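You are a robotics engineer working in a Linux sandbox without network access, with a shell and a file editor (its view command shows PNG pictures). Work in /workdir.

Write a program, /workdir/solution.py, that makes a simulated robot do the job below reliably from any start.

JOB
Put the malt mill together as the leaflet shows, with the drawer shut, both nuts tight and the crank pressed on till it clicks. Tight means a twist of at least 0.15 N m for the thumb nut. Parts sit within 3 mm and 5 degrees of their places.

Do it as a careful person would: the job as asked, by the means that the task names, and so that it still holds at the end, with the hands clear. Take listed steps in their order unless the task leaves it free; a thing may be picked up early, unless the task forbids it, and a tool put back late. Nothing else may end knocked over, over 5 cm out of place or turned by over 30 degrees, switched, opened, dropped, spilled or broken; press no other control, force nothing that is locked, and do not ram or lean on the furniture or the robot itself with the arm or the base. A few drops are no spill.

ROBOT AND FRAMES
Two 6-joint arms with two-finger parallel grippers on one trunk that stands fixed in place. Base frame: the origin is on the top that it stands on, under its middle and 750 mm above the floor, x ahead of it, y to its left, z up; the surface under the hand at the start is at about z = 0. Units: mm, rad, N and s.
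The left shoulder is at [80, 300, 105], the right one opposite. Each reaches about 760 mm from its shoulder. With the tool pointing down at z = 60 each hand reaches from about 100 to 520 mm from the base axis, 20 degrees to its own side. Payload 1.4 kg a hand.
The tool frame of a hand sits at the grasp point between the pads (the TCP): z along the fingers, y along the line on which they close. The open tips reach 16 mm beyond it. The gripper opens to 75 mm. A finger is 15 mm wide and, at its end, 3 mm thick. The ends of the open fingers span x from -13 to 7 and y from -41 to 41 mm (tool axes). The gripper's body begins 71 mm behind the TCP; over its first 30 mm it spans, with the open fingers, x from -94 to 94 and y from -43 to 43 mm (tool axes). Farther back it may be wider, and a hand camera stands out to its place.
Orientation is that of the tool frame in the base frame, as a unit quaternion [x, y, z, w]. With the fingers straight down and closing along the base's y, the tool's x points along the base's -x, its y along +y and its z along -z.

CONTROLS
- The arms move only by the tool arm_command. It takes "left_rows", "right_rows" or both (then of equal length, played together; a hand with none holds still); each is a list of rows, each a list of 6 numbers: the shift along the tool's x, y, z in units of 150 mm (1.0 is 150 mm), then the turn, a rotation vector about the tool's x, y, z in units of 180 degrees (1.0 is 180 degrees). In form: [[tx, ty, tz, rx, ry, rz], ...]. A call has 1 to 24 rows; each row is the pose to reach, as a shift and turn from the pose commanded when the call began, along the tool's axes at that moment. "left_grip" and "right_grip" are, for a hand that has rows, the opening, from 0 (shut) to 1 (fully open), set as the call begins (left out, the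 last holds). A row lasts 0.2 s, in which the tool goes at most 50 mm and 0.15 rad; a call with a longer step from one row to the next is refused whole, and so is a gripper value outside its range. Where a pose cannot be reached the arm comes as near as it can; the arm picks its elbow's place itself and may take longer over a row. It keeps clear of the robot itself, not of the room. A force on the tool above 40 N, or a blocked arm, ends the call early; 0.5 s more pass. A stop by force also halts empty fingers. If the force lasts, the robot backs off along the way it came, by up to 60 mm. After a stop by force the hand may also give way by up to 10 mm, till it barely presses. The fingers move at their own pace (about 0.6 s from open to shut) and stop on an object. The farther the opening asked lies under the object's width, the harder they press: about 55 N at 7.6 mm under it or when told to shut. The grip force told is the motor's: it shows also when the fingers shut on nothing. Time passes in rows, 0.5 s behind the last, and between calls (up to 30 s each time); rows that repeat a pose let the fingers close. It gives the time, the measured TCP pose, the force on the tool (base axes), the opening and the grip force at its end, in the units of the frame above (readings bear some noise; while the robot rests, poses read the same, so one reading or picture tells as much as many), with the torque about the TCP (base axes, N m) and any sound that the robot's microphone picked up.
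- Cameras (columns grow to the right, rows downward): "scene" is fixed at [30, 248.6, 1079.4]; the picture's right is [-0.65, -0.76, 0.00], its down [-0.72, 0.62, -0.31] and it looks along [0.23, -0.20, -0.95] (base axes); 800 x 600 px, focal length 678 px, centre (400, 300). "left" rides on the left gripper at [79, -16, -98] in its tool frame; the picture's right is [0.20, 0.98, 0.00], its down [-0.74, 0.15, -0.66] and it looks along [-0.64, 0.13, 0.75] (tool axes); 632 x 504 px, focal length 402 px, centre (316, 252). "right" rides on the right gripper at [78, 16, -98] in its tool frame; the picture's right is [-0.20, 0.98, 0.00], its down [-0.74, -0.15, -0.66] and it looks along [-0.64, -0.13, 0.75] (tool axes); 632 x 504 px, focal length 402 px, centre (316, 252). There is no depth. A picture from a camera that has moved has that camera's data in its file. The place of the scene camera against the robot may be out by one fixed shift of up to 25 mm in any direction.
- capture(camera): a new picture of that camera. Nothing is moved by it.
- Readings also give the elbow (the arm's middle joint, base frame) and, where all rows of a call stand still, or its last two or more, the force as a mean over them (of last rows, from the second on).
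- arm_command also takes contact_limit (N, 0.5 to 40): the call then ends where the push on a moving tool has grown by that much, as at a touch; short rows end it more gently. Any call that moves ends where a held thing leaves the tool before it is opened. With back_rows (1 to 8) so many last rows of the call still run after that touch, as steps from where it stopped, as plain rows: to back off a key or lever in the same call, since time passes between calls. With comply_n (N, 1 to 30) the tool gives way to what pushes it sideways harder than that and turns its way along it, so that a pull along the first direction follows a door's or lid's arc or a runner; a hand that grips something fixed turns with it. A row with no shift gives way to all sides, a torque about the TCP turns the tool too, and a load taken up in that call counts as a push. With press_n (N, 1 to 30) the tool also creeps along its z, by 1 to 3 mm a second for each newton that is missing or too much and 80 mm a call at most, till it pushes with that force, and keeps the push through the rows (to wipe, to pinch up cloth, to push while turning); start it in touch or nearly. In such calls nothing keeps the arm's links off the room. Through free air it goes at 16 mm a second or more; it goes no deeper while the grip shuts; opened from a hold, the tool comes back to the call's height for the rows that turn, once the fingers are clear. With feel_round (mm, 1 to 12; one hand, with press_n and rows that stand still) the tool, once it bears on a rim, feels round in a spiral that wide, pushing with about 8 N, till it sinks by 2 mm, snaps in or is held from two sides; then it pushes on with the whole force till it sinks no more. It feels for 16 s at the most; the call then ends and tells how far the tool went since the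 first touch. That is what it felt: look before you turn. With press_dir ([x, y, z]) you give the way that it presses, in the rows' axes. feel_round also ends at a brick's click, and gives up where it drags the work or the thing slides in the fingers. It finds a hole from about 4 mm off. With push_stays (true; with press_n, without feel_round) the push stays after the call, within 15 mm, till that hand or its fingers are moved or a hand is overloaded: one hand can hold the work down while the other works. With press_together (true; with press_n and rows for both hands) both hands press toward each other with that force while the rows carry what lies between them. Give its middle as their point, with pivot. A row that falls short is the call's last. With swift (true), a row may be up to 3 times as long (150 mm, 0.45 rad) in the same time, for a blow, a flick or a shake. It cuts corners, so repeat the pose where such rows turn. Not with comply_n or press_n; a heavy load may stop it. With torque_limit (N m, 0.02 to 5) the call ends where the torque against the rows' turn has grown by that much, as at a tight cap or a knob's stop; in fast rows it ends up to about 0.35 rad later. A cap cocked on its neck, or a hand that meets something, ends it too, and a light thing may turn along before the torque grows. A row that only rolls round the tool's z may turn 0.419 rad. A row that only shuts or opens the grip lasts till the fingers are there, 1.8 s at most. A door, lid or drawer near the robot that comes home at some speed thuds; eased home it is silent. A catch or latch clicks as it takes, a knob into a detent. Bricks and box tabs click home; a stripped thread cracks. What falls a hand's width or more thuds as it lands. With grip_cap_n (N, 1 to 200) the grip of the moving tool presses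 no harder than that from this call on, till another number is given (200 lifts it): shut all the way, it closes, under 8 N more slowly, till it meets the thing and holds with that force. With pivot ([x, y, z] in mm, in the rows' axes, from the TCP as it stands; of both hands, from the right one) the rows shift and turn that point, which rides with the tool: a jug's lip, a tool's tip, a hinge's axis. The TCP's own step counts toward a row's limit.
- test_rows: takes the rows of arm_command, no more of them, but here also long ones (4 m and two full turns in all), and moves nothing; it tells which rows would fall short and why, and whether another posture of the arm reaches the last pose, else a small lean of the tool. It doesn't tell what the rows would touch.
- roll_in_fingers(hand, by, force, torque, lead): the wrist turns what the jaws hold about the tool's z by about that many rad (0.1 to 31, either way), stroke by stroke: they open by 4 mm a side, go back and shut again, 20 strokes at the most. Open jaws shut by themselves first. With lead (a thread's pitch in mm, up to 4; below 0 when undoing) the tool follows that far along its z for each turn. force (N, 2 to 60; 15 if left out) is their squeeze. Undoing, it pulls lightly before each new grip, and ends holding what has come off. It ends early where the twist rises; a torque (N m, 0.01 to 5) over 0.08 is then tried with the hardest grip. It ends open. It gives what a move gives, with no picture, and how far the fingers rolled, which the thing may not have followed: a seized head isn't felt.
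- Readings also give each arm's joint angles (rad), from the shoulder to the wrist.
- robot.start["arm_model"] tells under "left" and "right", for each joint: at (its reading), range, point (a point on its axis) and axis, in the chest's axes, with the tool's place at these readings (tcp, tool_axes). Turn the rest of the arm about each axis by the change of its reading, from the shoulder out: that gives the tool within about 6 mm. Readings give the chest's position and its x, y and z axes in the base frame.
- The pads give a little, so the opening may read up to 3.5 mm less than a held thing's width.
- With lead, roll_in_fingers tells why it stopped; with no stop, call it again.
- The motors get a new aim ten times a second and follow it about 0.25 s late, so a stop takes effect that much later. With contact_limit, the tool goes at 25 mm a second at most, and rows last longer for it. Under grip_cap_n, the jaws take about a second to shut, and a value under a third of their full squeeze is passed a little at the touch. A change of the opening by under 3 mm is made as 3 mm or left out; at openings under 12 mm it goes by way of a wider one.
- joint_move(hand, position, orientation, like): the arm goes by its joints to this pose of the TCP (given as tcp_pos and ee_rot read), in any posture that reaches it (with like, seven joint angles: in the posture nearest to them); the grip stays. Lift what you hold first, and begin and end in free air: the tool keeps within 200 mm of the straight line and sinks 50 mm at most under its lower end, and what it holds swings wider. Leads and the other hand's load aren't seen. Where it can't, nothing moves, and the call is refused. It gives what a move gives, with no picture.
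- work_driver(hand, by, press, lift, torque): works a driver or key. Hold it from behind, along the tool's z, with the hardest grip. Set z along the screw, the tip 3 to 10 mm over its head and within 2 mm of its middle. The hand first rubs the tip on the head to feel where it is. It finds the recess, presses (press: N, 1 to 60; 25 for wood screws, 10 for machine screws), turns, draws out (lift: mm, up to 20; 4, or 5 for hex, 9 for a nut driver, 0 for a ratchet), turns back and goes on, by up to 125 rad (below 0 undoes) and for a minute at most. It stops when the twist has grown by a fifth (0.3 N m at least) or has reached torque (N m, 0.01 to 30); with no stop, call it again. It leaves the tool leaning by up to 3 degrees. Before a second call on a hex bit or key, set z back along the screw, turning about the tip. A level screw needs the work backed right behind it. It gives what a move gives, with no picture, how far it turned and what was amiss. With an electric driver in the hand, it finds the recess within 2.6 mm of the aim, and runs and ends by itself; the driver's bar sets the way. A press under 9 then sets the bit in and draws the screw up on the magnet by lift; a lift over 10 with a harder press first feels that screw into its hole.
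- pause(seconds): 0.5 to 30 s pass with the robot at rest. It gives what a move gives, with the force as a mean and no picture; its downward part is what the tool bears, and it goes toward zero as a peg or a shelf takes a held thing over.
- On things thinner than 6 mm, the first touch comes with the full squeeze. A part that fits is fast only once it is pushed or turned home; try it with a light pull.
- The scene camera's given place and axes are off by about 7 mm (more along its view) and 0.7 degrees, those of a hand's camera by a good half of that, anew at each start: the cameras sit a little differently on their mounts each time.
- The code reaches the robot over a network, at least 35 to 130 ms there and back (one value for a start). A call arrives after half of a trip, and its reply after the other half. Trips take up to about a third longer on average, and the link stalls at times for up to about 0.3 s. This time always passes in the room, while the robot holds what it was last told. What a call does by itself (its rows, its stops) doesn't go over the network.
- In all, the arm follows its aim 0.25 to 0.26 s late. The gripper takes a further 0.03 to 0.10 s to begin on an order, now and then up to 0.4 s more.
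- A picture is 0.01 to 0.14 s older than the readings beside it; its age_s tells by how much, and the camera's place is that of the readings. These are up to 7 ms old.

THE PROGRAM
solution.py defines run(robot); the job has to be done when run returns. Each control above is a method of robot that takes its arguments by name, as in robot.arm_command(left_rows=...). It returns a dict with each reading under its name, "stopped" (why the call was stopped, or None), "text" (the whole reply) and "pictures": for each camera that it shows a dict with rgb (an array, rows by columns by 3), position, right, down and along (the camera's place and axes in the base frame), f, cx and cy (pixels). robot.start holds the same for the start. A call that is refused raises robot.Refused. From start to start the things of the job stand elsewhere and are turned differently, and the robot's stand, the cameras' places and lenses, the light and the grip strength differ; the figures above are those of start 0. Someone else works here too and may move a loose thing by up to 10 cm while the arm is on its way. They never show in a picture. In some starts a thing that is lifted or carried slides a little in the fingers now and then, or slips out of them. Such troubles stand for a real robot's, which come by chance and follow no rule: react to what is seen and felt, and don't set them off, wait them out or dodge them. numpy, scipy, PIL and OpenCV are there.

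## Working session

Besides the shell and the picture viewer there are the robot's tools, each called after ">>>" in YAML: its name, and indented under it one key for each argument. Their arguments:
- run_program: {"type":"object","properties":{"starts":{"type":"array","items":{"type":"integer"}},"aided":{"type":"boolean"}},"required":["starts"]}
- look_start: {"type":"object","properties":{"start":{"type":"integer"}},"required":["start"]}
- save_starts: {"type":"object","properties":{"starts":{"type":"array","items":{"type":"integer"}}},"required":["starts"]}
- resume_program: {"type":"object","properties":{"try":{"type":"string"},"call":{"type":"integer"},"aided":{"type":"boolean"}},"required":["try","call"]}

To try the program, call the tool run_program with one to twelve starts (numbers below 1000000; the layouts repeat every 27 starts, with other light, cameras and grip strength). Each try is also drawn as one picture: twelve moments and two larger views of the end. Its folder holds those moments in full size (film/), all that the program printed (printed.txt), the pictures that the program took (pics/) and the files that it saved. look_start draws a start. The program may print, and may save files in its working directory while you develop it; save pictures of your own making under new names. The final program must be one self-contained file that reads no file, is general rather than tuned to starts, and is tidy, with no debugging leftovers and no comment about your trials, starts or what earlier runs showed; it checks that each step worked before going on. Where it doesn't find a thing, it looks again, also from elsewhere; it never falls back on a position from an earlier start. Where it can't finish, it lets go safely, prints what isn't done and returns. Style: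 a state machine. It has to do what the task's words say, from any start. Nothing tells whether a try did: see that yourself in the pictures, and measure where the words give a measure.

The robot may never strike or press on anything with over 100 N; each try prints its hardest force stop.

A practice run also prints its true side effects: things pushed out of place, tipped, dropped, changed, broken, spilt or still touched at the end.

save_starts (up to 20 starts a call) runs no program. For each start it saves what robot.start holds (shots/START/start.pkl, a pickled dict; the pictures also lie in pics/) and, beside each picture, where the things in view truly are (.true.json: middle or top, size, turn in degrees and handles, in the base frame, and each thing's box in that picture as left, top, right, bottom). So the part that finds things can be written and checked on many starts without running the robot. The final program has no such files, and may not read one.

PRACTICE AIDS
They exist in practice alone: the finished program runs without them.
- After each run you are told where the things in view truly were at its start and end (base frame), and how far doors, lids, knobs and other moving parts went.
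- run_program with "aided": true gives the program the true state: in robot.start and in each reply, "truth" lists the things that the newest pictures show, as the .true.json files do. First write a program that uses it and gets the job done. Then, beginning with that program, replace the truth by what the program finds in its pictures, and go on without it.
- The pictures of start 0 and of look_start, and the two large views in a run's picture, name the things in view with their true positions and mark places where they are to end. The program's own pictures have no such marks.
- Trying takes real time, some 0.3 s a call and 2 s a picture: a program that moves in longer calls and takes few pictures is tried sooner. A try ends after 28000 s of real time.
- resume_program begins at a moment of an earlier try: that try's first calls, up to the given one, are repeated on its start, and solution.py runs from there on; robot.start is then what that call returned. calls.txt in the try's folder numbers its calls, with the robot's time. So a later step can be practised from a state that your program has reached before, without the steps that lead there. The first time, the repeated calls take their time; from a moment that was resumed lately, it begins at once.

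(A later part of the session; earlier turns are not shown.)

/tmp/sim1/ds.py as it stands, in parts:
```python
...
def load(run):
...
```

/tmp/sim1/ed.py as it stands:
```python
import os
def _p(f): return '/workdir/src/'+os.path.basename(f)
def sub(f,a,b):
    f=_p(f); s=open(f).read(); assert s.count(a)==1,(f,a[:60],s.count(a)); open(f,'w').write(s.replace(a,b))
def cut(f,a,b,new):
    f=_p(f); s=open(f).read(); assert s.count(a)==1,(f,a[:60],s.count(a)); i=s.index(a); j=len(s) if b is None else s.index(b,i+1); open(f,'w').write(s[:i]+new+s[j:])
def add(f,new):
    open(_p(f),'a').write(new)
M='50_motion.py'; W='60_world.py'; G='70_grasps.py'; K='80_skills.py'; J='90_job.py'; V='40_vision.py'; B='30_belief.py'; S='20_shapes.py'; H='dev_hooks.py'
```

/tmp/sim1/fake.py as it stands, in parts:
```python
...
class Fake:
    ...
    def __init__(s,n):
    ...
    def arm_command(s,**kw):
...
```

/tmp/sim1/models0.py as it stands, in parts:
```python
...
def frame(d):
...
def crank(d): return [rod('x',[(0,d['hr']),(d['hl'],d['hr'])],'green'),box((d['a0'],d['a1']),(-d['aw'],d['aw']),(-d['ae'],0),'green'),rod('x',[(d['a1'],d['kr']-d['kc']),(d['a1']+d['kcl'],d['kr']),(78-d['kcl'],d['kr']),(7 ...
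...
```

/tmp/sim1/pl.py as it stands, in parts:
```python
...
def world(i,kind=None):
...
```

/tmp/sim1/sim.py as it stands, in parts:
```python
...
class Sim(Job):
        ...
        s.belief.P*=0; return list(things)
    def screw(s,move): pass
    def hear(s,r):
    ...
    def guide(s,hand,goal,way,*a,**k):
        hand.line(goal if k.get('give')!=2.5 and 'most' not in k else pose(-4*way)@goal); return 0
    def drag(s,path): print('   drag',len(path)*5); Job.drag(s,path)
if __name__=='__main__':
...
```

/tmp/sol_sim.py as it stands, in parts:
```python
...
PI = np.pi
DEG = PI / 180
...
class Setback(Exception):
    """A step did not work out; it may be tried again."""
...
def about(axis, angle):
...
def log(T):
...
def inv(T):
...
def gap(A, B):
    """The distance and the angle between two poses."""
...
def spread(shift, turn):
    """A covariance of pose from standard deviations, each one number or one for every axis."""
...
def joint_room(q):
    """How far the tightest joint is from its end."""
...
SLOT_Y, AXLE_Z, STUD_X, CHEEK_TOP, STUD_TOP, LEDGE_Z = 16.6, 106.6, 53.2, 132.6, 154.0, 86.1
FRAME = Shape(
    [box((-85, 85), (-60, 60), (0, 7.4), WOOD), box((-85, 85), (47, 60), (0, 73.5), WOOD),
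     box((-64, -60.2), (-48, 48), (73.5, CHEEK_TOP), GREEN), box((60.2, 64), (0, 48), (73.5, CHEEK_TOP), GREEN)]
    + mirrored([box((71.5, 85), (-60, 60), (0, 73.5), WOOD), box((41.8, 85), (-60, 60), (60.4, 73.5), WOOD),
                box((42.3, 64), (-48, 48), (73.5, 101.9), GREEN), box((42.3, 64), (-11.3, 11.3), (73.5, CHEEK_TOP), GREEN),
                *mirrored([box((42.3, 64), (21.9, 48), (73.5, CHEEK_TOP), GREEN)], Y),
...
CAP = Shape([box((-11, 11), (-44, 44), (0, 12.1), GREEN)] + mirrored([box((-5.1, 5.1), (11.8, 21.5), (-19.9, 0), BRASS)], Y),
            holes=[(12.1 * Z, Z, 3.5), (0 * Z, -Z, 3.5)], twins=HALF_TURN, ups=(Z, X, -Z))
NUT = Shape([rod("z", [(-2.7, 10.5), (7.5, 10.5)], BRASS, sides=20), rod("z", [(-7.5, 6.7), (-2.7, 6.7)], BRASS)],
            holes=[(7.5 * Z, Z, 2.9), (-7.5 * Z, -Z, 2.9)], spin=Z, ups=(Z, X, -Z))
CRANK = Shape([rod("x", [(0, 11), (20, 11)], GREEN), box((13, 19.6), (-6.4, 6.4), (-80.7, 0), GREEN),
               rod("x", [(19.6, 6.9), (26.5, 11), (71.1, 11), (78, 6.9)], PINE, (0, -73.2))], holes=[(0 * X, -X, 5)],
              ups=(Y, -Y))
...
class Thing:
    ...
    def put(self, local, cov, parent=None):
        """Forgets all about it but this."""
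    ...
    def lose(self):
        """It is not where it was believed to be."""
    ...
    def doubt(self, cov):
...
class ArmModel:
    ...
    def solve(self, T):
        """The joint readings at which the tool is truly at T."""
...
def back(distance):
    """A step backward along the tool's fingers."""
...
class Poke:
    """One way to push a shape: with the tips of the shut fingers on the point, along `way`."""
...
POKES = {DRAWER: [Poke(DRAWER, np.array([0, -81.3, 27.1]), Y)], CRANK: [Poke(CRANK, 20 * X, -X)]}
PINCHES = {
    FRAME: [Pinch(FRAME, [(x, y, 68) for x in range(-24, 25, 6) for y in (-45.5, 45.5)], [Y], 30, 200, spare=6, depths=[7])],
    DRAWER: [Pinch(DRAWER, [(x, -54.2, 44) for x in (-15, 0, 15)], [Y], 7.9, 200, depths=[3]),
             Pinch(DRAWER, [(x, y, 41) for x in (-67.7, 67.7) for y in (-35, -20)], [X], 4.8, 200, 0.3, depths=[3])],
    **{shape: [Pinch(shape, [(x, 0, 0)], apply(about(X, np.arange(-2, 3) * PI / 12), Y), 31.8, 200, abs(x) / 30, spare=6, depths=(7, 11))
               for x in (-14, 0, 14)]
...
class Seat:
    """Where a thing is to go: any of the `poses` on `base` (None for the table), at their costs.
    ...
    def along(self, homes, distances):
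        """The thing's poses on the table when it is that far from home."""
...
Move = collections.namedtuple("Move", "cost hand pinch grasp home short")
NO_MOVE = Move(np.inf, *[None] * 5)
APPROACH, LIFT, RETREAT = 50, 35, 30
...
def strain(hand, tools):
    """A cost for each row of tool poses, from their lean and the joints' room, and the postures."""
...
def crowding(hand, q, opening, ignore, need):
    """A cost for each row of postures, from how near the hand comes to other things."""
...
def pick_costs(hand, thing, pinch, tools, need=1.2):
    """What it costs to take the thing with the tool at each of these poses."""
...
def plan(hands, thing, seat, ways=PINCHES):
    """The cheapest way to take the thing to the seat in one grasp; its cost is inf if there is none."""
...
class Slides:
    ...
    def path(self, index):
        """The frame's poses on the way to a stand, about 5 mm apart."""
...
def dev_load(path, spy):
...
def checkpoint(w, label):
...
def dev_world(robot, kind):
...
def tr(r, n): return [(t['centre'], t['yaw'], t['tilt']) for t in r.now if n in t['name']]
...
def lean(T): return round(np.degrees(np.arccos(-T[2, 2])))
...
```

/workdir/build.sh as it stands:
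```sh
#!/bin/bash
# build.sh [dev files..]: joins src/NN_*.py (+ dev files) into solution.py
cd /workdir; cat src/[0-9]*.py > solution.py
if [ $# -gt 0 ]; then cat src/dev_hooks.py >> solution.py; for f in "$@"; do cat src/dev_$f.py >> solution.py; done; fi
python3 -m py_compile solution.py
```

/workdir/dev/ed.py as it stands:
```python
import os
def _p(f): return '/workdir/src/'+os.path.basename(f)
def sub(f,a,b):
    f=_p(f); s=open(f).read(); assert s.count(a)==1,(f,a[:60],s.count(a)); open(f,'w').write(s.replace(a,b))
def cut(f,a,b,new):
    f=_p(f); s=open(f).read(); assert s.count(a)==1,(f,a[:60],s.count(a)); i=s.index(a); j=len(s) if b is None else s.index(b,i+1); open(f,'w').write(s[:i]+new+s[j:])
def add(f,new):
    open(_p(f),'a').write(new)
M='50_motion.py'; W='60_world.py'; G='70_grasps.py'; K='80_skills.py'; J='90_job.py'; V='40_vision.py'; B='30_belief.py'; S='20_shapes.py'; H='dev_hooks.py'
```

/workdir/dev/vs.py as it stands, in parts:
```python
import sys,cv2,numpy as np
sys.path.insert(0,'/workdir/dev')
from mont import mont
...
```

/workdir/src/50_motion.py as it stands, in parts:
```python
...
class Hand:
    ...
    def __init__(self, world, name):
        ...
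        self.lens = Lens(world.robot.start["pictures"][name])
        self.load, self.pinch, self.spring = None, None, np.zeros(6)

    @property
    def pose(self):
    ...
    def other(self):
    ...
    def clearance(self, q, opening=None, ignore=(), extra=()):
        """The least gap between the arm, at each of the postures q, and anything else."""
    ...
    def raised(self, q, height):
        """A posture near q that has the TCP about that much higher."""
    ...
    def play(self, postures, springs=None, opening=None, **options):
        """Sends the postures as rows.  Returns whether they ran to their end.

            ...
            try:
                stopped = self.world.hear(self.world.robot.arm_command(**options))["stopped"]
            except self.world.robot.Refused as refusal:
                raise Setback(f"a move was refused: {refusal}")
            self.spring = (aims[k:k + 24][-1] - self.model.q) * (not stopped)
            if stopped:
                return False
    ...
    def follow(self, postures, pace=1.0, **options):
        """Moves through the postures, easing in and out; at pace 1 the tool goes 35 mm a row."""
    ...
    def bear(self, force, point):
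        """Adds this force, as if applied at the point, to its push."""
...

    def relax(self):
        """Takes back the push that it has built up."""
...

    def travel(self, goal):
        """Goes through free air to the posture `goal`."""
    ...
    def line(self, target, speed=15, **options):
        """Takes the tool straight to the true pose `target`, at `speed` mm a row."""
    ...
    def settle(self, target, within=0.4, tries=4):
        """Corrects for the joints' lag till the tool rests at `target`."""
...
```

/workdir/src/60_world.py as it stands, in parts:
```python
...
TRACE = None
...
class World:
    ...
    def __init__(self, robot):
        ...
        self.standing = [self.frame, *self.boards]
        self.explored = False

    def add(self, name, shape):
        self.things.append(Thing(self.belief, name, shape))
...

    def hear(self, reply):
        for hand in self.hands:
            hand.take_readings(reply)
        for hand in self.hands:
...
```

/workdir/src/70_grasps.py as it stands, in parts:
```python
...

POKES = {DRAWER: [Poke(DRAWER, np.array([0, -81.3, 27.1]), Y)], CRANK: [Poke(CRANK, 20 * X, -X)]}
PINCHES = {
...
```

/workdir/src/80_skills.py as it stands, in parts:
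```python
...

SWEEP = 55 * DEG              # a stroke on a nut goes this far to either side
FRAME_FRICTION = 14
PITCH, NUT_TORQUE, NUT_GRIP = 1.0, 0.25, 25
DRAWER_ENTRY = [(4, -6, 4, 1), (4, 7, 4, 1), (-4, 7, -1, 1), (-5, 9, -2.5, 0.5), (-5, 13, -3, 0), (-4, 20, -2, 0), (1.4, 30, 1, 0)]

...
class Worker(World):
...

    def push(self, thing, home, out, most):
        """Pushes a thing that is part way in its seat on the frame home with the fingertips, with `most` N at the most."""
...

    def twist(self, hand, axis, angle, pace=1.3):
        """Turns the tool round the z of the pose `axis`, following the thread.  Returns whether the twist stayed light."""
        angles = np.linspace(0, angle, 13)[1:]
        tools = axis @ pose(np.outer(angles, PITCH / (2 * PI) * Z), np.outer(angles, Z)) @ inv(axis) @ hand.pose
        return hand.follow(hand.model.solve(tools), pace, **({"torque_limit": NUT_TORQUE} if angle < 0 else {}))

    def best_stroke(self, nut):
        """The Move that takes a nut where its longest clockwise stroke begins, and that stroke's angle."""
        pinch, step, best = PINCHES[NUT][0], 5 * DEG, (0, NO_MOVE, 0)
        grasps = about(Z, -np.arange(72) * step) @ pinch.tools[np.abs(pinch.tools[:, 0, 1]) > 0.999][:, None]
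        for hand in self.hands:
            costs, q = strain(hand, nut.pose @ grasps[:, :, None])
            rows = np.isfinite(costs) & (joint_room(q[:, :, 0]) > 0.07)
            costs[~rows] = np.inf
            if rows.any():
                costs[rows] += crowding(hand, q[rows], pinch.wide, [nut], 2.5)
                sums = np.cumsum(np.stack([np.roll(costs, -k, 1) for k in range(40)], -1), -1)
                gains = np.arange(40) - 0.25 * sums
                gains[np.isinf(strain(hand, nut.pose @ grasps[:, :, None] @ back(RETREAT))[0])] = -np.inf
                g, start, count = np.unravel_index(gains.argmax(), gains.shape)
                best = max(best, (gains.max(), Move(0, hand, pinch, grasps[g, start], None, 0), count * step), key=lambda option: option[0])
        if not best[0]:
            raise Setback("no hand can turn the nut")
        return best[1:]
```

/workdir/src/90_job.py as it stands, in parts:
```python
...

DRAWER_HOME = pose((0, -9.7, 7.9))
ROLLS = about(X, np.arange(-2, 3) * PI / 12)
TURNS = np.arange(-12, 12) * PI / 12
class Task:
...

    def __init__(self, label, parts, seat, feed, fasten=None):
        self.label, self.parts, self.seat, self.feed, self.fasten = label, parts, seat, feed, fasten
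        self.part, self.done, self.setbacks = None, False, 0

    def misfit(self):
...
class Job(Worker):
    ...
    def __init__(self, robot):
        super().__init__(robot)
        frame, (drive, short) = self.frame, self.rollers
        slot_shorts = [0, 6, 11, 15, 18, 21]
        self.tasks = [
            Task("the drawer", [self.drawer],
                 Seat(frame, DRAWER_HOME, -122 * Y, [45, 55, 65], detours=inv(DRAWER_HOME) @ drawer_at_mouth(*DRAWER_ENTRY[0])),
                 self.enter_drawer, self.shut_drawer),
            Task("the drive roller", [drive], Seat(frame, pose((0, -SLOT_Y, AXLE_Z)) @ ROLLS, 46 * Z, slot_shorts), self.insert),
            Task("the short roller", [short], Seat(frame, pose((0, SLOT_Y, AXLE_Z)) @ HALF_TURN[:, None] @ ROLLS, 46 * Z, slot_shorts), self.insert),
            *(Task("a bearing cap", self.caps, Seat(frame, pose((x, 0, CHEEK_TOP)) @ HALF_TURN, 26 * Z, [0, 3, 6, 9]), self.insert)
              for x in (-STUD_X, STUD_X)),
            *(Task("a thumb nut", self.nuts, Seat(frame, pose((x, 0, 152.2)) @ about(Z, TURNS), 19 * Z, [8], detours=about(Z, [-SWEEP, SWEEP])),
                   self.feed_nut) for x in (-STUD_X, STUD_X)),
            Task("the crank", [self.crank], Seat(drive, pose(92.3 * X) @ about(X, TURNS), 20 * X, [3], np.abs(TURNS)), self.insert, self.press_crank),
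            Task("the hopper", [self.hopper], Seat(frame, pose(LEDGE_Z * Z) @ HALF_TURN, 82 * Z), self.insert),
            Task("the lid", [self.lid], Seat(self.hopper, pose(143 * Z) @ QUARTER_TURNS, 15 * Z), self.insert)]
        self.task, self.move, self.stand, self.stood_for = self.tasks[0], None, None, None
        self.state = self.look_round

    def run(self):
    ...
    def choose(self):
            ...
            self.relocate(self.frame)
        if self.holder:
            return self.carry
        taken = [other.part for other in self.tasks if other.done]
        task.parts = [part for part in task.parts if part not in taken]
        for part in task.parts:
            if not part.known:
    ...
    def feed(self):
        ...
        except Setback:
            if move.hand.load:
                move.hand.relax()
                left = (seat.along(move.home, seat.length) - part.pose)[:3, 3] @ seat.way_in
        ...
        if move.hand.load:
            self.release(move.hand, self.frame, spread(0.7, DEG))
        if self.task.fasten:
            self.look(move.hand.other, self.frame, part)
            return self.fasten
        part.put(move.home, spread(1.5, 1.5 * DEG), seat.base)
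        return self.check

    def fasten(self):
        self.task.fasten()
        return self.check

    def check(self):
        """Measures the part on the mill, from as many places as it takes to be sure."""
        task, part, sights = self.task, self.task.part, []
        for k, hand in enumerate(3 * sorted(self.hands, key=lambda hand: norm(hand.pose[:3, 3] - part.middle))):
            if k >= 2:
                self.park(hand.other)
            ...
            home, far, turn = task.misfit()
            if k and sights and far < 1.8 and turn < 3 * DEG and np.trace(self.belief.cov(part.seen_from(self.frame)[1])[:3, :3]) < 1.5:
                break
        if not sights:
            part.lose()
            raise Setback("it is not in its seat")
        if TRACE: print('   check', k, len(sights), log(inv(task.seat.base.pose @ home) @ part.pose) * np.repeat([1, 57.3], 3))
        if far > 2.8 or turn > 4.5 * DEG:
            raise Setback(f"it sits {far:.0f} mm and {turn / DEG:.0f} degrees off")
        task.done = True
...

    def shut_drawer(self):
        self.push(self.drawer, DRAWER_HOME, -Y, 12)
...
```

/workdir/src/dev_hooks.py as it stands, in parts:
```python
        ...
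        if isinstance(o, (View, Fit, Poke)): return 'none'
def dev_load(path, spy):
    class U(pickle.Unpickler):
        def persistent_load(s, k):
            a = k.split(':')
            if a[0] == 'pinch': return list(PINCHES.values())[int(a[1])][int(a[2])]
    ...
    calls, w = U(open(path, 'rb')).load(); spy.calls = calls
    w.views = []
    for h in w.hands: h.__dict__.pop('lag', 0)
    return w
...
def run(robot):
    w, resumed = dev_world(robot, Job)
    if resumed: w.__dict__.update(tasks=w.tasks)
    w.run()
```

>>> resume_program:
  try: "037_start4"
  call: 682
  aided: true

```text
start 4: the program ran to its end; ended at 1241 s after 83 calls; force stops 0; side effects: none; picture: runs/038_start4/film.png
truly, at the start (base frame, mm): malt mill frame middle [286.0, -31.0, 77.0], turned -97.0 degrees; short roller middle [251.0, -263.0, 30.0], turned -92.0 degrees; drive roller middle [272.0, -328.0, 30.0], turned -92.0 degrees; bearing cap middle [370.0, -248.0, 24.0], turned -107.0 degrees; bearing cap middle [444.0, -167.0, 24.0], turned -94.0 degrees; mill hopper middle [434.0, 213.0, 80.0], turned -81.0 degrees; hopper lid middle [417.0, 433.0, 31.0], turned -166.0 degrees; grist drawer middle [266.0, 233.0, 36.0], turned -81.0 degrees; thumb nut middle [454.0, -214.0, 16.0], turned 73.0 degrees; thumb nut middle [332.0, -180.0, 16.0], turned -139.0 degrees; mill crank middle [424.0, -346.0, 19.0], turned -2.0 degrees; hopper board middle [343.0, 275.0, 9.0], turned -81.0 degrees; roller board middle [336.0, -273.0, 20.0], turned -92.0 degrees; malt mill leaflet middle [651.0, 11.0, 133.0], turned -88.0 degrees
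truly, at the end (base frame, mm): malt mill frame middle [256.0, -16.0, 77.0], turned -28.0 degrees; short roller middle [263.0, -1.0, 108.0], turned -118.0 degrees; drive roller middle [267.0, -41.0, 108.0], turned 62.0 degrees; bearing cap middle [209.0, 9.0, 130.0], turned -28.0 degrees; bearing cap middle [303.0, -41.0, 130.0], turned -28.0 degrees; mill hopper middle [434.0, 213.0, 80.0], turned -81.0 degrees; hopper lid middle [417.0, 433.0, 31.0], turned -166.0 degrees; grist drawer middle [244.0, -37.0, 38.0], turned -28.0 degrees; thumb nut middle [302.0, -41.0, 154.0], turned 117.0 degrees; thumb nut middle [209.0, 9.0, 154.0], turned 103.0 degrees; mill crank middle [363.0, -91.0, 71.0], turned 63.0 degrees; roller board middle [336.0, -273.0, 20.0], turned -92.0 degrees; hopper board middle [343.0, 275.0, 9.0], turned -81.0 degrees; malt mill leaflet middle [651.0, 11.0, 133.0], turned -88.0 degrees
ntact_force: [0.5, 0.3, 0.2]
left_ft_torque: [0.02, 0.0, -0.01]
left_gripper_width: 74.9
left_grasp_force: 0.0
left_joint angles: [0.843, -0.518, 0.0, 2.196, 0.435, 1.365, 1.684]
left_elbow: [-14.0, 383.1, 334.1]
right_tcp_pos: [347.6, -57.5, 117.3]
right_ee_rot: [-0.509, 0.851, 0.082, 0.098]
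right_contact_force: [17.2, -11.6, -0.9]
right_ft_torque: [-0.21, -0.24, 0.57]
right_gripper_width: 7.4
right_grasp_force: 56.0
right_joint angles: [0.686, 0.353, 0.0, 1.422, 1.145, 1.438, -0.379]
right_elbow: [146.1, -230.1, 353.0]
right joints allow a turn about the tool's z of: [2.269, -1.92]
chest position: [-0.0, 0.1, 105.0]
chest axes: [[1.0, 0.0, 0.0], [0.0, 1.0, 0.0], [0.0, 0.0, 1.0]]
heard: snap
looked [-9.4  0.6 -0.1  0.4 -0.3 -2.7] F 20.6 [ 17. -12.  -1.] [-2.1 -2.4  5.7] 7.4 [([380.0, -59.0, 108.0], 62.0, 90)] [([256.0, -16.0, 77.0], -28.0, 0)] [([267.0, -41.0, 108.0], -118.0, 90)]
[([363.0, -91.0, 71.0], 63.0, 90)] [([267.0, -41.0, 108.0], 62.0, 90)]
grip 21.4 20.7
0 turn -0.0 [ 0.5 -0.6  0.8] [-1. -0. -0.] [119.0, 103.0] -28.0
1 turn -0.0 [ 0.6 -0.6  1. ] [ 0. -0.  0.] [119.0, 103.0] -28.0
2 turn -0.6 [ 0.4 -0.3  1. ] [2. 1. 4.] [119.0, 103.0] -28.0
3 turn -1.0 [ 0.8 -1.4  1.5] [-3. -2.  1.] [119.0, 103.0] -28.0
4 turn -1.6 [ 0.  -1.5  1.3] [0. 2. 2.] [119.0, 103.0] -28.0
5 turn -1.9 [ 0.8 -2.3  1.4] [-3. -1.  0.] [119.0, 103.0] -28.0
6 turn -2.6 [ 0.3 -1.7  0.2] [-2.  2. -0.] [119.0, 103.0] -28.0
7 turn -3.1 [ 0.4 -1.6  1.2] [-1.  1. -1.] [119.0, 103.0] -28.0
8 turn -3.3 [ 0.3 -1.7  1.4] [-1.  2. -1.] [119.0, 103.0] -28.0
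9 turn -3.8 [ 1.2 -2.1  0.9] [1. 2. 3.] [119.0, 103.0] -28.0
10 turn -4.4 [-0.1 -1.5  1.3] [-0.  2. -0.] [119.0, 103.0] -28.0
11 turn -4.8 [ 1.2 -1.4  1.2] [-3.  0.  0.] [119.0, 103.0] -28.0
grip 55.6 20.3
0 turn -0.1 [-0.1 -1.2  0.2] [1. 2. 2.] [119.0, 103.0] -28.0
1 turn -0.1 [ 0.5 -1.7  0.6] [2. 0. 1.] [119.0, 103.0] -28.0
2 turn -0.2 [ 0.3 -0.9  1. ] [2. 1. 4.] [119.0, 103.0] -28.0
3 turn -0.4 [ 0.5 -1.   1.5] [1. 1. 1.] [119.0, 103.0] -28.0
4 turn -0.5 [ 1.8 -4.2  1.8] [-1. -1.  0.] [119.0, 103.0] -28.0
5 turn -1.1 [ 0.7 -1.3  2.2] [1. 1. 1.] [118.0, 103.0] -28.0
6 turn -1.3 [ 1.5 -3.8  2.6] [-4. -2. -0.] [118.0, 103.0] -28.0
7 turn -1.7 [1.1 0.4 2.9] [1. 2. 2.] [118.0, 103.0] -28.0
8 turn -2.0 [ 0.5 -2.3  2.2] [0. 2. 1.] [118.0, 103.0] -28.0
9 turn -2.7 [ 1.  -1.5  2.2] [-2. -0.  1.] [117.0, 103.0] -28.0
10 turn -2.8 [ 1.3 -3.3  2.4] [-2. -1. -0.] [117.0, 103.0] -28.0
11 turn -3.4 [ 0.6 -4.1  2.5] [0. 3. 1.] [117.0, 103.0] -28.0
```

```bash
cd /workdir; head -32 runs/038_start4/printed.txt | cut -c1-220
```

```text
resumed /workdir/runs/037_start4/ck_682_1133.00.pkl 0.6
stroke right 100.0 21 [-3.  -3.  12.6] 3.091139554977417
   fetch crank 2.9 right [ 16.3   9.7 -21.4] lean 15 3.0
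    see 700 r drive roller q 0.37 a 84 slack 0.9 [ 0.1 -0.1  0.1 -0.  -0.1 -0. ] 
      left -0.5 off [-0.2 -0.4  0. ] 0.3 lag [-1.9 -0.  -0.1] F [ 3.  2. -0.]
in [ 2.5 -0.1  0.4  0.2 -0.1  0.2] F 1.9 [ 3.  2. -0.] [-0.8  0.6  0.4] 7.4 [([384.0, -62.0, 108.0], 62.0, 90)] [([256.0, -16.0, 77.0], -28.0, 0)] [([268.0, -41.0, 108.0], -118.0, 90)]
3 [-0.9  0.5  0.3  0.3 -0.5 -0.8] F 1.6 [ 2.  1. -3.] [-0.9 -0.8  0.5] 7.4 [([381.0, -61.0, 108.0], 61.0, 90)] [([256.0, -16.0, 77.0], -28.0, 0)] [([268.0, -41.0, 108.0], -118.0, 90)]
6 [-2.1  0.7  0.1  0.3 -0.4 -1.1] F 4.1 [ 4. -2. -1.] [-0.8 -1.   1.8] 7.4 [([381.0, -61.0, 108.0], 61.0, 90)] [([256.0, -16.0, 77.0], -28.0, 0)] [([267.0, -41.0, 108.0], -118.0, 90)]
9 [-3.   0.7 -0.2  0.2 -0.4 -1.6] F 5.4 [ 4. -4. -2.] [-1.5 -2.4  2.1] 7.4 [([381.0, -61.0, 108.0], 62.0, 90)] [([256.0, -16.0, 77.0], -28.0, 0)] [([267.0, -41.0, 108.0], -118.0, 90)]
12 [-4.2  0.2  0.1  0.2 -0.3 -1.7] F 8.6 [ 8. -3.  1.] [-2.  -1.9  2.8] 7.4 [([381.0, -60.0, 108.0], 62.0, 90)] [([256.0, -16.0, 77.0], -28.0, 0)] [([267.0, -41.0, 108.0], -118.0, 90)]
15 [-5.7  0.6  0.   0.3 -0.3 -1.9] F 11.2 [10. -5. -1.] [-1.2 -0.6  3.5] 7.4 [([381.0, -59.0, 108.0], 62.0, 90)] [([256.0, -16.0, 77.0], -28.0, 0)] [([267.0, -41.0, 108.0], -118.0, 90)]
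18 [-6.3  0.2  0.   0.4 -0.3 -2.1] F 14.5 [13. -6.  2.] [-2.3 -0.7  4.3] 7.4 [([381.0, -59.0, 108.0], 62.0, 90)] [([256.0, -16.0, 77.0], -28.0, 0)] [([267.0, -41.0, 108.0], -118.0, 90)]
21 [-7.3  0.1  0.   0.5 -0.2 -2.2] F 16.7 [ 14. -10.   0.] [-1.4 -1.3  5.1] 7.4 [([381.0, -59.0, 108.0], 62.0, 90)] [([256.0, -16.0, 77.0], -28.0, 0)] [([267.0, -41.0, 108.0], -118.0, 90)]
24 [-8.  -0.  -0.3  0.4 -0.4 -2.4] F 19.3 [17. -9.  2.] [-2.  -1.5  5.1] 7.4 [([381.0, -59.0, 108.0], 62.0, 90)] [([256.0, -16.0, 77.0], -28.0, 0)] [([267.0, -41.0, 108.0], -118.0, 90)]
  ! 718 None {'heard': 'snap'}
27 [-9.8  0.5 -0.2  0.3 -0.3 -2.7] F 20.6 [ 17. -12.  -1.] [-2.1 -2.4  5.7] 7.4 [([380.0, -59.0, 108.0], 62.0, 90)] [([256.0, -16.0, 77.0], -28.0, 0)] [([267.0, -41.0, 108.0], -118.0, 90)]
t: 1181.9
left_tcp_pos: [227.1, -2.6, 255.1]
left_ee_rot: [-0.308, 0.81, -0.495, 0.063]
left_contact_force: [0.5, 0.3, 0.2]
left_ft_torque: [0.02, 0.0, -0.01]
left_gripper_width: 74.9
left_grasp_force: 0.0
left_joint angles: [0.843, -0.518, 0.0, 2.196, 0.435, 1.365, 1.684]
left_elbow: [-14.0, 383.1, 334.1]
right_tcp_pos: [347.6, -57.5, 117.3]
right_ee_rot: [-0.509, 0.851, 0.082, 0.098]
right_contact_force: [17.2, -11.6, -0.9]
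right_ft_torque: [-0.21, -0.24, 0.57]
right_gripper_width: 7.4
right_grasp_force: 56.0
right_joint angles: [0.686, 0.353, 0.0, 1.422, 1.145, 1.438, -0.379]
```

```bash
cd /workdir
cat > src/dev_c.py <<'EOF'
def run(robot):
    w, resumed = dev_world(robot, Job)
    R = w.robot
    for nut, step in ((w.nuts[1], 2), (w.nuts[0], 0)):
        move, sweep = w.best_stroke(nut); hand = move.hand
        print('stroke', hand.name, sweep / DEG, lean(nut.pose @ move.grasp), move.grasp[:3, 3])
        w.park(hand.other)
        hand.grip(move.pinch.wide)
        hand.travel(hand.model.solve(nut.pose @ move.grasp @ back(RETREAT)))
        w.look(hand, w.frame, nut)
        hand.line(nut.pose @ move.grasp, 8); hand.settle(nut.pose @ move.grasp, 1, 2)
        hand.grip(0); start = hand.pose; print('grip', R.last[hand.name + '_grasp_force'], hand.opening)
        for k in range(20 if step else 4):
            if step:
                hand.follow(hand.model.solve(nut.pose @ about(Z, [-(step + k // 8 * 2) * DEG]) @ inv(nut.pose) @ hand.pose), 1)
            else: w.twist(hand, nut.pose, -20 * DEG, 0.4)
            print(k, 'turn %.1f' % (log(hand.pose @ inv(start))[5] / DEG), hand.torque * 10, hand.force.round(), hand.opening, [t[1] for t in tr(R, 'nut')], tr(R, 'frame')[0][1], 'spring %.1f' % (hand.spring[5] / DEG))
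        hand.relax(); hand.grip(move.pinch.wide)
        hand.line(hand.pose @ back(RETREAT))
EOF
./build.sh c
```

```text
(no output)
```

>>> resume_program:
  try: "037_start4"
  call: 682
  aided: true

```text
start 4: the program ran to its end; ended at 1193 s after 46 calls; force stops 0; side effects: none; picture: runs/039_start4/film.png
truly, at the start (base frame, mm): malt mill frame middle [286.0, -31.0, 77.0], turned -97.0 degrees; short roller middle [251.0, -263.0, 30.0], turned -92.0 degrees; drive roller middle [272.0, -328.0, 30.0], turned -92.0 degrees; bearing cap middle [370.0, -248.0, 24.0], turned -107.0 degrees; bearing cap middle [444.0, -167.0, 24.0], turned -94.0 degrees; mill hopper middle [434.0, 213.0, 80.0], turned -81.0 degrees; hopper lid middle [417.0, 433.0, 31.0], turned -166.0 degrees; grist drawer middle [266.0, 233.0, 36.0], turned -81.0 degrees; thumb nut middle [454.0, -214.0, 16.0], turned 73.0 degrees; thumb nut middle [332.0, -180.0, 16.0], turned -139.0 degrees; mill crank middle [424.0, -346.0, 19.0], turned -2.0 degrees; hopper board middle [343.0, 275.0, 9.0], turned -81.0 degrees; roller board middle [336.0, -273.0, 20.0], turned -92.0 degrees; malt mill leaflet middle [651.0, 11.0, 133.0], turned -88.0 degrees
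truly, at the end (base frame, mm): malt mill frame middle [256.0, -16.0, 77.0], turned -28.0 degrees; short roller middle [263.0, -1.0, 108.0], turned -118.0 degrees; drive roller middle [268.0, -41.0, 108.0], turned -118.0 degrees; bearing cap middle [210.0, 9.0, 130.0], turned -28.0 degrees; bearing cap middle [303.0, -41.0, 130.0], turned -28.0 degrees; mill hopper middle [434.0, 213.0, 80.0], turned -81.0 degrees; hopper lid middle [417.0, 433.0, 31.0], turned -166.0 degrees; grist drawer middle [244.0, -37.0, 38.0], turned -28.0 degrees; thumb nut middle [209.0, 9.0, 154.0], turned 101.0 degrees; mill crank middle [424.0, -346.0, 19.0], turned -2.0 degrees; roller board middle [336.0, -273.0, 20.0], turned -92.0 degrees; hopper board middle [343.0, 275.0, 9.0], turned -81.0 degrees
0.pkl 0.6
stroke right 100.0 21 [-3.  -3.  12.6]
grip 55.7 20.3
0 turn -0.5 [ 0.6 -0.4  2. ] [-1. -0.  0.] 20.3 [119.0, 103.0] -28.0 spring 1.4
1 turn -2.1 [ 1.7 -3.3  2.9] [-4. -2. -0.] 20.3 [118.0, 103.0] -28.0 spring 2.0
2 turn -4.3 [ 2.1 -5.   2. ] [-4. -3. -1.] 20.3 [116.0, 103.0] -28.0 spring 1.8
3 turn -5.4 [ 1.5 -3.7  3.1] [ 0.  1. -1.] 20.3 [115.0, 103.0] -28.0 spring 2.8
4 turn -7.5 [ 0.  -0.2  3.5] [2. 2. 1.] 20.3 [114.0, 103.0] -28.0 spring 2.7
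5 turn -9.8 [ 0.5 -2.2  3.9] [2. 0. 1.] 20.3 [112.0, 103.0] -28.0 spring 2.3
6 turn -11.6 [ 0.7 -1.8  3.9] [1. 1. 1.] 20.3 [111.0, 103.0] -28.0 spring 2.5
7 turn -14.0 [-0.4  1.   3.3] [3. 1. 2.] 20.3 [111.0, 103.0] -28.0 spring 2.0
8 turn -18.1 [ 0.2 -1.8  2.4] [1. 2. 1.] 20.3 [111.0, 103.0] -28.0 spring 2.0
9 turn -22.9 [-0.4  1.1  2.3] [3. 3. 1.] 20.3 [111.0, 103.0] -28.0 spring 1.0
10 turn -27.1 [ 0.6 -0.4  1. ] [2. 2. 1.] 19.9 [111.0, 103.0] -28.0 spring 0.9
11 turn -30.2 [ 0.4 -0.6  2.3] [-0.  0. -4.] 19.5 [111.0, 103.0] -28.0 spring 1.9
12 turn -33.5 [0.7 1.1 4. ] [ 1. -0. -4.] 19.5 [110.0, 103.0] -28.0 spring 2.5
13 turn -37.1 [-0.4  0.   4.6] [3. 2. 1.] 19.5 [108.0, 103.0] -28.0 spring 3.0
14 turn -40.7 [-1.3  0.2  4.8] [ 1.  1. -2.] 19.5 [105.0, 103.0] -28.0 spring 3.4
15 turn -44.7 [0.8 0.4 5.9] [-2. -3. -4.] 19.9 [102.0, 103.0] -28.0 spring 3.3
16 turn -50.7 [0.  1.9 5.2] [3. 0. 0.] 20.3 [101.0, 103.0] -28.0 spring 3.3
17 turn -57.4 [1.1 3.4 3.7] [3. 2. 1.] 20.3 [101.0, 103.0] -28.0 spring 2.6
18 turn -64.5 [0.5 2.4 3. ] [ 2. -0.  0.] 20.3 [100.0, 103.0] -28.0 spring 1.5
19 turn -71.4 [1.7 2.  1.3] [ 1. -2. -1.] 19.9 [100.0, 103.0] -28.0 spring 0.7
stroke left 165.0 8 [-0.8 -1.2 13.3]
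grip 56.2 19.9
  ! 722 stopped in row 3 (left hand): the torque grew by the amount asked; the commanded pose is now the measured one {}
0 turn -2.2 [ 2.9 -0.1  0.2] [ 0. -0.  0.] 19.9 [100.0, 102.0] -28.0 spring -0.0
  ! 723 stopped in row 3 (left hand): the torque grew by the amount asked; the commanded pose is now the measured one {}
1 turn -2.9 [ 1.1  0.7 -0.2] [-1.  1. -0.] 19.9 [100.0, 102.0] -28.0 spring -0.0
  ! 724 stopped in row 3 (left hand): the torque grew by the amount asked; the commanded pose is now the measured one {}
2 turn -3.5 [ 2.7 -0.4 -0.6] [-1. -0.  1.] 19.9 [100.0, 102.0] -28.0 spring -0.0
  ! 725 stopped in row 3 (left hand): the torque grew by the amount asked; the commanded pose is now the measured one {}
3 turn -4.2 [ 2.9 -1.3 -0.4] [ 0. -1.  1.] 19.9 [100.0, 101.0] -28.0 spring -0.0
```

```bash
cd /workdir
cat > /tmp/e.py <<'EOF'
import sys; sys.path.insert(0,'/workdir/dev')
from ed import *
sub(M,'''        self.load, self.pinch, self.spring = None, None, np.zeros(6)
''','''        self.load, self.pinch, self.spring, self.stopped = None, None, np.zeros(6), None
''')
sub(M,'''                stopped = self.world.hear(self.world.robot.arm_command(**options))["stopped"]''','''                self.stopped = self.world.hear(self.world.robot.arm_command(**options))["stopped"]''')
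sub(M,'''* (not stopped)
            if stopped:''','''* (not self.stopped)
            if self.stopped:''')
cut(M,"    def relax(self):","    def travel(",'''    def relax(self, share=1.0):
        """Takes back this share of the push that it has built up."""
        springs = np.linspace(self.spring, (1 - share) * self.spring, int(np.abs(self.spring).max() / 0.03) + 2)[1:]
        self.play(np.tile(self.model.q, (len(springs), 1)), springs)

''')
sub(W,'''        self.explored = False

''','''        self.explored, self.sounds = False, ""

''')
sub(W,'''    def hear(self, reply):
''','''    def hear(self, reply):
        self.sounds += str(reply.get("heard", ""))
''')
sub(G,"CRANK: [Poke(CRANK, 20 * X, -X)]}","FRAME: [Poke(FRAME, np.array([-64, -12, 104]), X)],\n         CAP: [Poke(CAP, np.array([0, y, 12.1]), -Z) for y in (-12, 12)]}")
sub(K,"PITCH, NUT_TORQUE, NUT_GRIP = 1.0, 0.25, 25\n","PITCH, NUT_TORQUE = 1.0, 0.25\n")
sub(K,"SWEEP = 55 * DEG              # a stroke on a nut goes this far to either side","SWEEP = 80 * DEG              # the first stroke on a nut")
cut(K,"    def push(self, thing","    def drag(",'''    def touch(self, move, thing):
        """Brings the shut fingertips to stand just before the thing."""
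        hand, things = move.hand, dict.fromkeys([self.frame, thing])
        hand.grip(0)
        hand.travel(hand.model.solve(thing.pose @ move.grasp @ back(APPROACH)))
        self.look(hand, *things)
        hand.line(thing.pose @ move.grasp @ back(10), 10)
        self.look(hand, *things)
        hand.settle(thing.pose @ move.grasp, 1.5, 3)

    def push(self, thing, home, out, most):
        """Pushes a thing that is part way in its seat on the frame home with the fingertips, with `most` N at the most."""
        seat = Seat(self.frame, home, out * max((thing.local - home)[:3, 3] @ out, 1))
        move = plan(self.hands, thing, seat, POKES)
        if not move.hand:
            raise Setback(f"no hand can push the {thing.name}")
        hand, way = move.hand, seat.way_in
        self.park(hand.other)
        self.touch(move, thing)
        left = self.guide(hand, pose((Poke.STAND_OFF + 8) * way) @ seat.along(home, 0) @ move.grasp, way, 6, most=most)
        hand.relax()
        hand.line(pose(-10 * way) @ hand.pose @ back(15), 8)
        thing.put(pose(max(left - 8, 0) * out) @ home, spread(1 + 2 * np.abs(out), DEG), self.frame)

    def back_up(self, hand):
        """Sets the hand's fingertips against the frame's far end, if they can get there.  Returns whether they did."""
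        poke = POKES[FRAME][0]
        costs = pick_costs(hand, self.frame, poke, self.frame.pose @ poke.tools) + poke.cost
        for g in np.argsort(costs)[:min(np.isfinite(costs).sum(), 60)]:
            tool = self.frame.pose @ poke.tools[g]
            if hand.clearance(hand.model.solve(tool @ back(np.array([0, APPROACH]))), 0, [self.frame]).min() > 25:
                self.touch(Move(0, hand, poke, poke.tools[g], None, 0), self.frame)
                way = self.frame.pose[:3, 0]
                self.guide(hand, pose((Poke.STAND_OFF + 4) * way) @ self.frame.pose @ poke.tools[g], way, most=6)
                return True
        return False

    def press_on(self, move, seat):
        """Sets the crank on its shaft and presses ever harder till it clicks, the other hand pressing back on the frame."""
        hand, way, self.sounds = move.hand, seat.way_in, ""
        self.insert(move, seat)
        backed = self.back_up(hand.other)
        start = hand.pose[:3, 3]
        try:
            for _ in range(20):
                push = -hand.force @ way
                if TRACE: print('      press %.1f %.1f' % (push, hand.other.force @ way), hand.pose[:3, 3] - start, hand.force.round())
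                if "snap" in self.sounds or "click" in self.sounds:
                    return
                if push > 36 or (hand.pose[:3, 3] - start) @ way > 30:
                    break
                if backed and hand.other.force @ way < push - 9:
                    hand.other.bear(-4 * way, hand.other.pose[:3, 3] + 16 * hand.other.pose[:3, 2])
                hand.bear(3.5 * way, self.crank.pose[:3, 3])
            raise Setback("the crank does not click")
        finally:
            hand.relax(0.5)
            if backed:
                hand.other.relax()
                hand.other.line(pose(12 * way) @ hand.other.pose @ back(RETREAT), 8)
            hand.relax()

''')
cut(K,"    def twist(self, hand",None,'''    def twist(self, hand, axis, angle, pace=1.3):
        """Turns the tool clockwise round the z of the pose `axis`, bearing down a little.  Returns whether the twist grew tight."""
        shares = np.linspace(0, 1, 13)[1:]
        tools = axis @ pose(np.outer(shares, -Z), np.outer(shares, -angle * Z)) @ inv(axis) @ hand.pose
        return not hand.follow(hand.model.solve(tools), pace, torque_limit=NUT_TORQUE) and "torque" in hand.stopped

    def best_stroke(self, nut, home):
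        """The Move that takes a nut, on its way down to `home`, where a long clockwise stroke begins, and that stroke's angle."""
        pinch, step, best = PINCHES[NUT][0], 5 * DEG, (0, NO_MOVE, 0)
        grasps = about(Z, -np.arange(72) * step) @ pinch.tools[np.abs(pinch.tools[:, 0, 1]) > 0.999][:, None]
        tools = home @ pose(np.outer([0, 8], Z)) @ grasps[:, :, None]
        for hand in self.hands:
            costs, q = strain(hand, tools)
            rows = joint_room(q).min(-1) > 0.07
            costs[~rows] = np.inf
            if rows.any():
                costs[rows] += crowding(hand, q[rows, :1], pinch.wide, [nut], 1.5)
                gains = np.arange(40) - 0.3 * np.cumsum(np.stack([np.roll(costs, -k, 1) for k in range(40)], -1), -1)
                gains[np.isinf(strain(hand, tools @ back(RETREAT))[0])] = -np.inf
                g, start, count = np.unravel_index(gains.argmax(), gains.shape)
                best = max(best, (gains.max(), Move(0, hand, pinch, grasps[g, start], None, 0), count * step), key=lambda option: option[0])
        if best[2] < 45 * DEG:
            raise Setback("no hand can turn the nut")
        return best[1:]

    def screw(self, nut, home):
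        """Runs a nut down its stud to `home` on the frame, stroke by stroke, till two strokes running stop at the full twist."""
        move, sweep = self.best_stroke(nut, self.frame.pose @ home)
        hand, width, stops = move.hand, move.pinch.width, 0
        if TRACE: print('   stroke', hand.name, sweep / DEG, lean(move.grasp))

        def axis():
            return self.frame.pose @ pose(max((nut.local - home)[2, 3], 0) * Z) @ home

        self.park(hand.other)
        hand.grip(move.pinch.wide)
        hand.travel(hand.model.solve(axis() @ move.grasp @ back(RETREAT)))
        self.look(hand, self.frame, nut)
        hand.line(axis() @ move.grasp, 8)
        try:
            for count in range(int(11 * 2 * PI / sweep)):
                if count % 4 == 0:
                    self.look(hand, self.frame, nut)
                    if TRACE: print('      nut', count, (nut.local - home)[:3, 3], [t['centre'][2] for t in self.robot.now if 'nut' in t['name']], hand.force.round())
                hand.settle(axis() @ move.grasp, 2.5, 2)
                hand.grip(0)
                if not width - 4 < hand.opening < width + 2:
                    raise Setback("the fingers missed the nut")
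                start = hand.pose
                stops = (stops + 1) * (self.twist(hand, axis(), 30 * DEG, 0.4) if stops else self.twist(hand, axis(), sweep))
                turned = gap(start, hand.pose)[1]
                nut.local = pose(-turned * PITCH / (2 * PI) * Z) @ nut.local
                nut.doubt(spread((0, 0, 0.15), 0))
                if stops == 2:
                    return
                hand.grip(move.pinch.wide - 4)
                hand.follow(hand.model.solve(axis() @ about(Z, np.linspace(-turned, 0, 13)[1:]) @ move.grasp), 1.3)
            raise Setback("the nut does not come tight")
        finally:
            hand.grip(move.pinch.wide)
            hand.line(pose(20 * Z) @ hand.pose, 8) if joint_room(hand.model.solve(pose(20 * Z) @ hand.pose)) > 0 else None
''')
sub(K,'''            hand.line(pose(20 * Z) @ hand.pose, 8) if joint_room(hand.model.solve(pose(20 * Z) @ hand.pose)) > 0 else None
''','''            hand.follow([hand.raised(hand.model.q, 25)], 0.3)
''')
# job
sub(J,'''    def __init__(self, label, parts, seat, feed, fasten=None):
        self.label, self.parts, self.seat, self.feed, self.fasten = label, parts, seat, feed, fasten
        self.part, self.done, self.setbacks = None, False, 0
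''','''    def __init__(self, label, parts, seat, feed, fasten=None, within=2.8):
        self.label, self.parts, self.seat, self.feed, self.fasten, self.within = label, parts, seat, feed, fasten, within
        self.part, self.fed, self.done, self.setbacks = None, False, False, 0
''')
sub(J,'''19 * Z, [8], detours=about(Z, [-SWEEP, SWEEP])),
                   self.feed_nut) for x''','''19 * Z, [8], detours=about(Z, -SWEEP)),
                   self.start_nut, self.tighten_nut, 1.6) for x''')
sub(J,"self.insert, self.press_crank),","self.press_on),")
sub(J,'''        if self.holder:
            return self.carry
''','''        if self.holder:
            return self.carry
        if task.fed:
            return self.fasten if task.fasten else self.check
''')
cut(J,"        if move.hand.load:\n            self.release(","    def check(self)",'''        self.release(move.hand, self.frame, spread(0.7, DEG))
        self.task.fed = True
        if self.task.fasten:
            self.look(move.hand.other, self.frame, part)
            return self.fasten
        if part is self.crank:
            part.put(CRANK_HOME, spread(1.5, np.array([10, 1.5, 1.5]) * DEG), self.frame)
        else:
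            part.put(move.home, spread(1.5, 1.5 * DEG), seat.base)
        return self.check

    def fasten(self):
        self.task.fasten(self.task.part, self.task.misfit()[0])
        return self.check

''')
sub(J,'''            part.lose()
            raise Setback("it is not in its seat")''','''            part.lose()
            task.fed = False
            raise Setback("it is not in its seat")''')
sub(J,'''far < 1.8 and turn''','''far < 0.7 * task.within and turn''')
sub(J,'''        if far > 2.8 or turn > 4.5 * DEG:
''','''        if far > task.within or turn > 4.5 * DEG:
            task.fed = bool(task.fasten)
''')
cut(J,"    def shut_drawer(self)","\n\ndef run(robot)",'''    def shut_drawer(self, drawer, home):
        self.push(drawer, home, -Y, 12)

    def start_nut(self, move, seat):
        self.insert(move, seat, 3)
        self.twist(move.hand, self.frame.pose @ move.home, SWEEP, 0.8)
''')
sub(J,"self.start_nut, self.tighten_nut, 1.6)","self.start_nut, self.screw, 1.6)")
sub(J,"DRAWER_HOME = pose((0, -9.7, 7.9))\n","DRAWER_HOME, CRANK_HOME = pose((0, -9.7, 7.9)), pose((91.8, -SLOT_Y, AXLE_Z))\n")
sub(H,"    if resumed: w.__dict__.update(tasks=w.tasks)\n","""    if resumed: dev_renew(w)
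""")
add(H,'''def dev_renew(w):
    """New task table for an old checkpoint."""
    old, k, state, move, stood = w.tasks, w.tasks.index(w.task), w.state.__name__, w.move, w.stood_for and w.tasks.index(w.stood_for)
    w.tasks = w.list_tasks(); w.task = w.tasks[k]; w.stood_for = None if stood is None else w.tasks[stood]
    for a, b in zip(old, w.tasks): b.part, b.done, b.parts, b.fed = a.part, a.done, a.parts, getattr(a, 'fed', False)
    w.state = getattr(w, state); w.sounds = ''
''')
sub(J,'''        super().__init__(robot)
        frame, (drive, short) = self.frame, self.rollers
        slot_shorts = [0, 6, 11, 15, 18, 21]
        self.tasks = [
''','''        super().__init__(robot)
        self.tasks = self.list_tasks()
        self.task, self.move, self.stand, self.stood_for = self.tasks[0], None, None, None
        self.state = self.look_round

    def list_tasks(self):
        frame, (drive, short) = self.frame, self.rollers
        slot_shorts = [0, 6, 11, 15, 18, 21]
        return [
''')
sub(J,'''15 * Z), self.insert)]
        self.task, self.move, self.stand, self.stood_for = self.tasks[0], None, None, None
        self.state = self.look_round
''','''15 * Z), self.insert)]
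''')
sub(H,'''def dev_load(path, spy):
''','''def dev_load(path, spy):
    for n in ('feed_nut', 'press_crank'):
        if not hasattr(Job, n): setattr(Job, n, lambda s: 0)
''')
EOF
python3 /tmp/e.py; ./build.sh 0; cd dev; sed -i 's/    def screw(s,move): pass/    def twist(s,h,ax,a,p=1.3): Job.twist(s,h,ax,a,p); s.nut=1; return h.load is None\n    def screw(s,n,h): s.want=None; m,_=s.best_stroke(n,s.frame.pose@h); s.want=(m.hand,21); Job.screw(s,n,h); n.local=h; s.want=None\n    def insert(s,*a): Job.insert(s,*a); s.sounds="snap"/' sim.py; sed -i 's/s.n=0$/s.n=0; s.now=[]/' fake.py; python3 sim.py "[4]" 2>&1 | cut -c1-170 | grep -v "  left \|drag \[" | head -60
```

```text
== layout 4
   stand [296. -11.] -76.99999999999999 from [286. -31.] -97.0
   drag 50
   fetch drawer 1.2 left [-15.4 -54.2  47. ] lean 8 55.0
   check 1 2 [0. 0. 0. 0. 0. 0.]
   stand [206. -11.] -17.000000000000018 from [296. -11.] -76.99999999999999
   drag 155
   fetch drive roller 0.9 right [-1.4  0.  10.9] lean 8 0.0
   check 1 2 [0. 0. 0. 0. 0. 0.]
   fetch short roller 2.7 left [-0.   5.5  9.5] lean 30 0.0
   check 1 2 [0. 0. 0. 0. 0. 0.]
   fetch cap 1 1.6 right [  0.  -15.4  18.6] lean 15 3.0
   check 1 2 [0. 0. 0. 0. 0. 0.]
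   fetch cap 2 1.9 right [ 0.  7. 18.] lean 23 3.0
   check 1 2 [-0.  0.  0.  0.  0.  0.]
   fetch nut 2 2.1 right [ 2.8 -4.8 11.9] lean 30 8.0
   stroke left 105.0 23
      nut 0 [-0. -0.  7.] [] [0 0 0]
   check 1 2 [0. 0. 0. 0. 0. 0.]
   fetch nut 1 1.7 right [ 0.   4.2 12.6] lean 23 8.0
   stroke right 135.0 30
      nut 0 [-0. -0.  7.] [] [0 0 0]
   check 1 2 [0. 0. 0. 0. 0. 0.]
   fetch crank 2.7 right [ 16.3   9.2 -20.2] lean 22 3.0
      press 0.0 0.0 [0. 0. 0.] [0 0 0]
   check 1 2 [-0.5  0.   0.  -0.   0.  -0. ]
   fetch hopper 1.8 left [ 58.3  10.1 138.9] lean 45 0.0
   check 1 2 [0. 0. 0. 0. 0. 0.]
   fetch lid 1.4 left [ 2.2  2.2 32.5] lean 38 0.0
   check 1 2 [0. 0. 0. 0. 0. 0.]
The mill is put together.
   36 s
```

>>> resume_program:
  try: "037_start4"
  call: 682
  aided: true

```text
start 4: the program crashed; ended at 1133 s after 0 calls; force stops 0; side effects: none; picture: runs/040_start4/film.png
truly, at the start (base frame, mm): malt mill frame middle [286.0, -31.0, 77.0], turned -97.0 degrees; short roller middle [251.0, -263.0, 30.0], turned -92.0 degrees; drive roller middle [272.0, -328.0, 30.0], turned -92.0 degrees; bearing cap middle [370.0, -248.0, 24.0], turned -107.0 degrees; bearing cap middle [444.0, -167.0, 24.0], turned -94.0 degrees; mill hopper middle [434.0, 213.0, 80.0], turned -81.0 degrees; hopper lid middle [417.0, 433.0, 31.0], turned -166.0 degrees; grist drawer middle [266.0, 233.0, 36.0], turned -81.0 degrees; thumb nut middle [454.0, -214.0, 16.0], turned 73.0 degrees; thumb nut middle [332.0, -180.0, 16.0], turned -139.0 degrees; mill crank middle [424.0, -346.0, 19.0], turned -2.0 degrees; hopper board middle [343.0, 275.0, 9.0], turned -81.0 degrees; roller board middle [336.0, -273.0, 20.0], turned -92.0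 degrees; malt mill leaflet middle [651.0, 11.0, 133.0], turned -88.0 degrees
truly, at the end (base frame, mm): malt mill frame middle [256.0, -16.0, 77.0], turned -28.0 degrees; short roller middle [263.0, -1.0, 108.0], turned -118.0 degrees; drive roller middle [268.0, -41.0, 108.0], turned -118.0 degrees; bearing cap middle [210.0, 9.0, 130.0], turned -28.0 degrees; bearing cap middle [303.0, -41.0, 130.0], turned -28.0 degrees; mill hopper middle [434.0, 213.0, 80.0], turned -81.0 degrees; hopper lid middle [417.0, 433.0, 31.0], turned -166.0 degrees; grist drawer middle [244.0, -37.0, 38.0], turned -28.0 degrees; thumb nut middle [303.0, -41.0, 154.0], turned 119.0 degrees; thumb nut middle [209.0, 9.0, 154.0], turned 103.0 degrees; mill crank middle [424.0, -346.0, 19.0], turned -2.0 degrees; roller board middle [336.0, -273.0, 20.0], turned -92.0 degrees; hopper board middle [343.0, 275.0, 9.0], turned -81.0 degrees; malt mill leaflet middle [651.0, 11.0, 133.0], turned -88.0 degrees
Traceback (most recent call last):
  File "solution.py", line 2392, in run
    w, resumed = dev_world(robot, Job)
                 ~~~~~~~~~^^^^^^^^^^^^
  File "solution.py", line 2370, in dev_world
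    f = min(found)[2]; w = dev_load(f, spy); w.hear(robot.start); print('resumed', f, round(min(found)[0], 1)); return w, True
                                             ~~~~~~^^^^^^^^^^^^^
  File "solution.py", line 1156, in hear
    self.sounds += str(reply.get("heard", ""))
    ^^^^^^^^^^^
AttributeError: 'Job' object has no attribute 'sounds'. Did you mean: 'solids'?
```

```bash
cd /workdir; python3 - <<'EOF'
import sys; sys.path.insert(0,'/workdir/dev')
from ed import *
sub(H,"    w.views = []\n","    w.views = []; w.sounds = ''\n")
EOF
./build.sh 0
```

```text
(no output)
```

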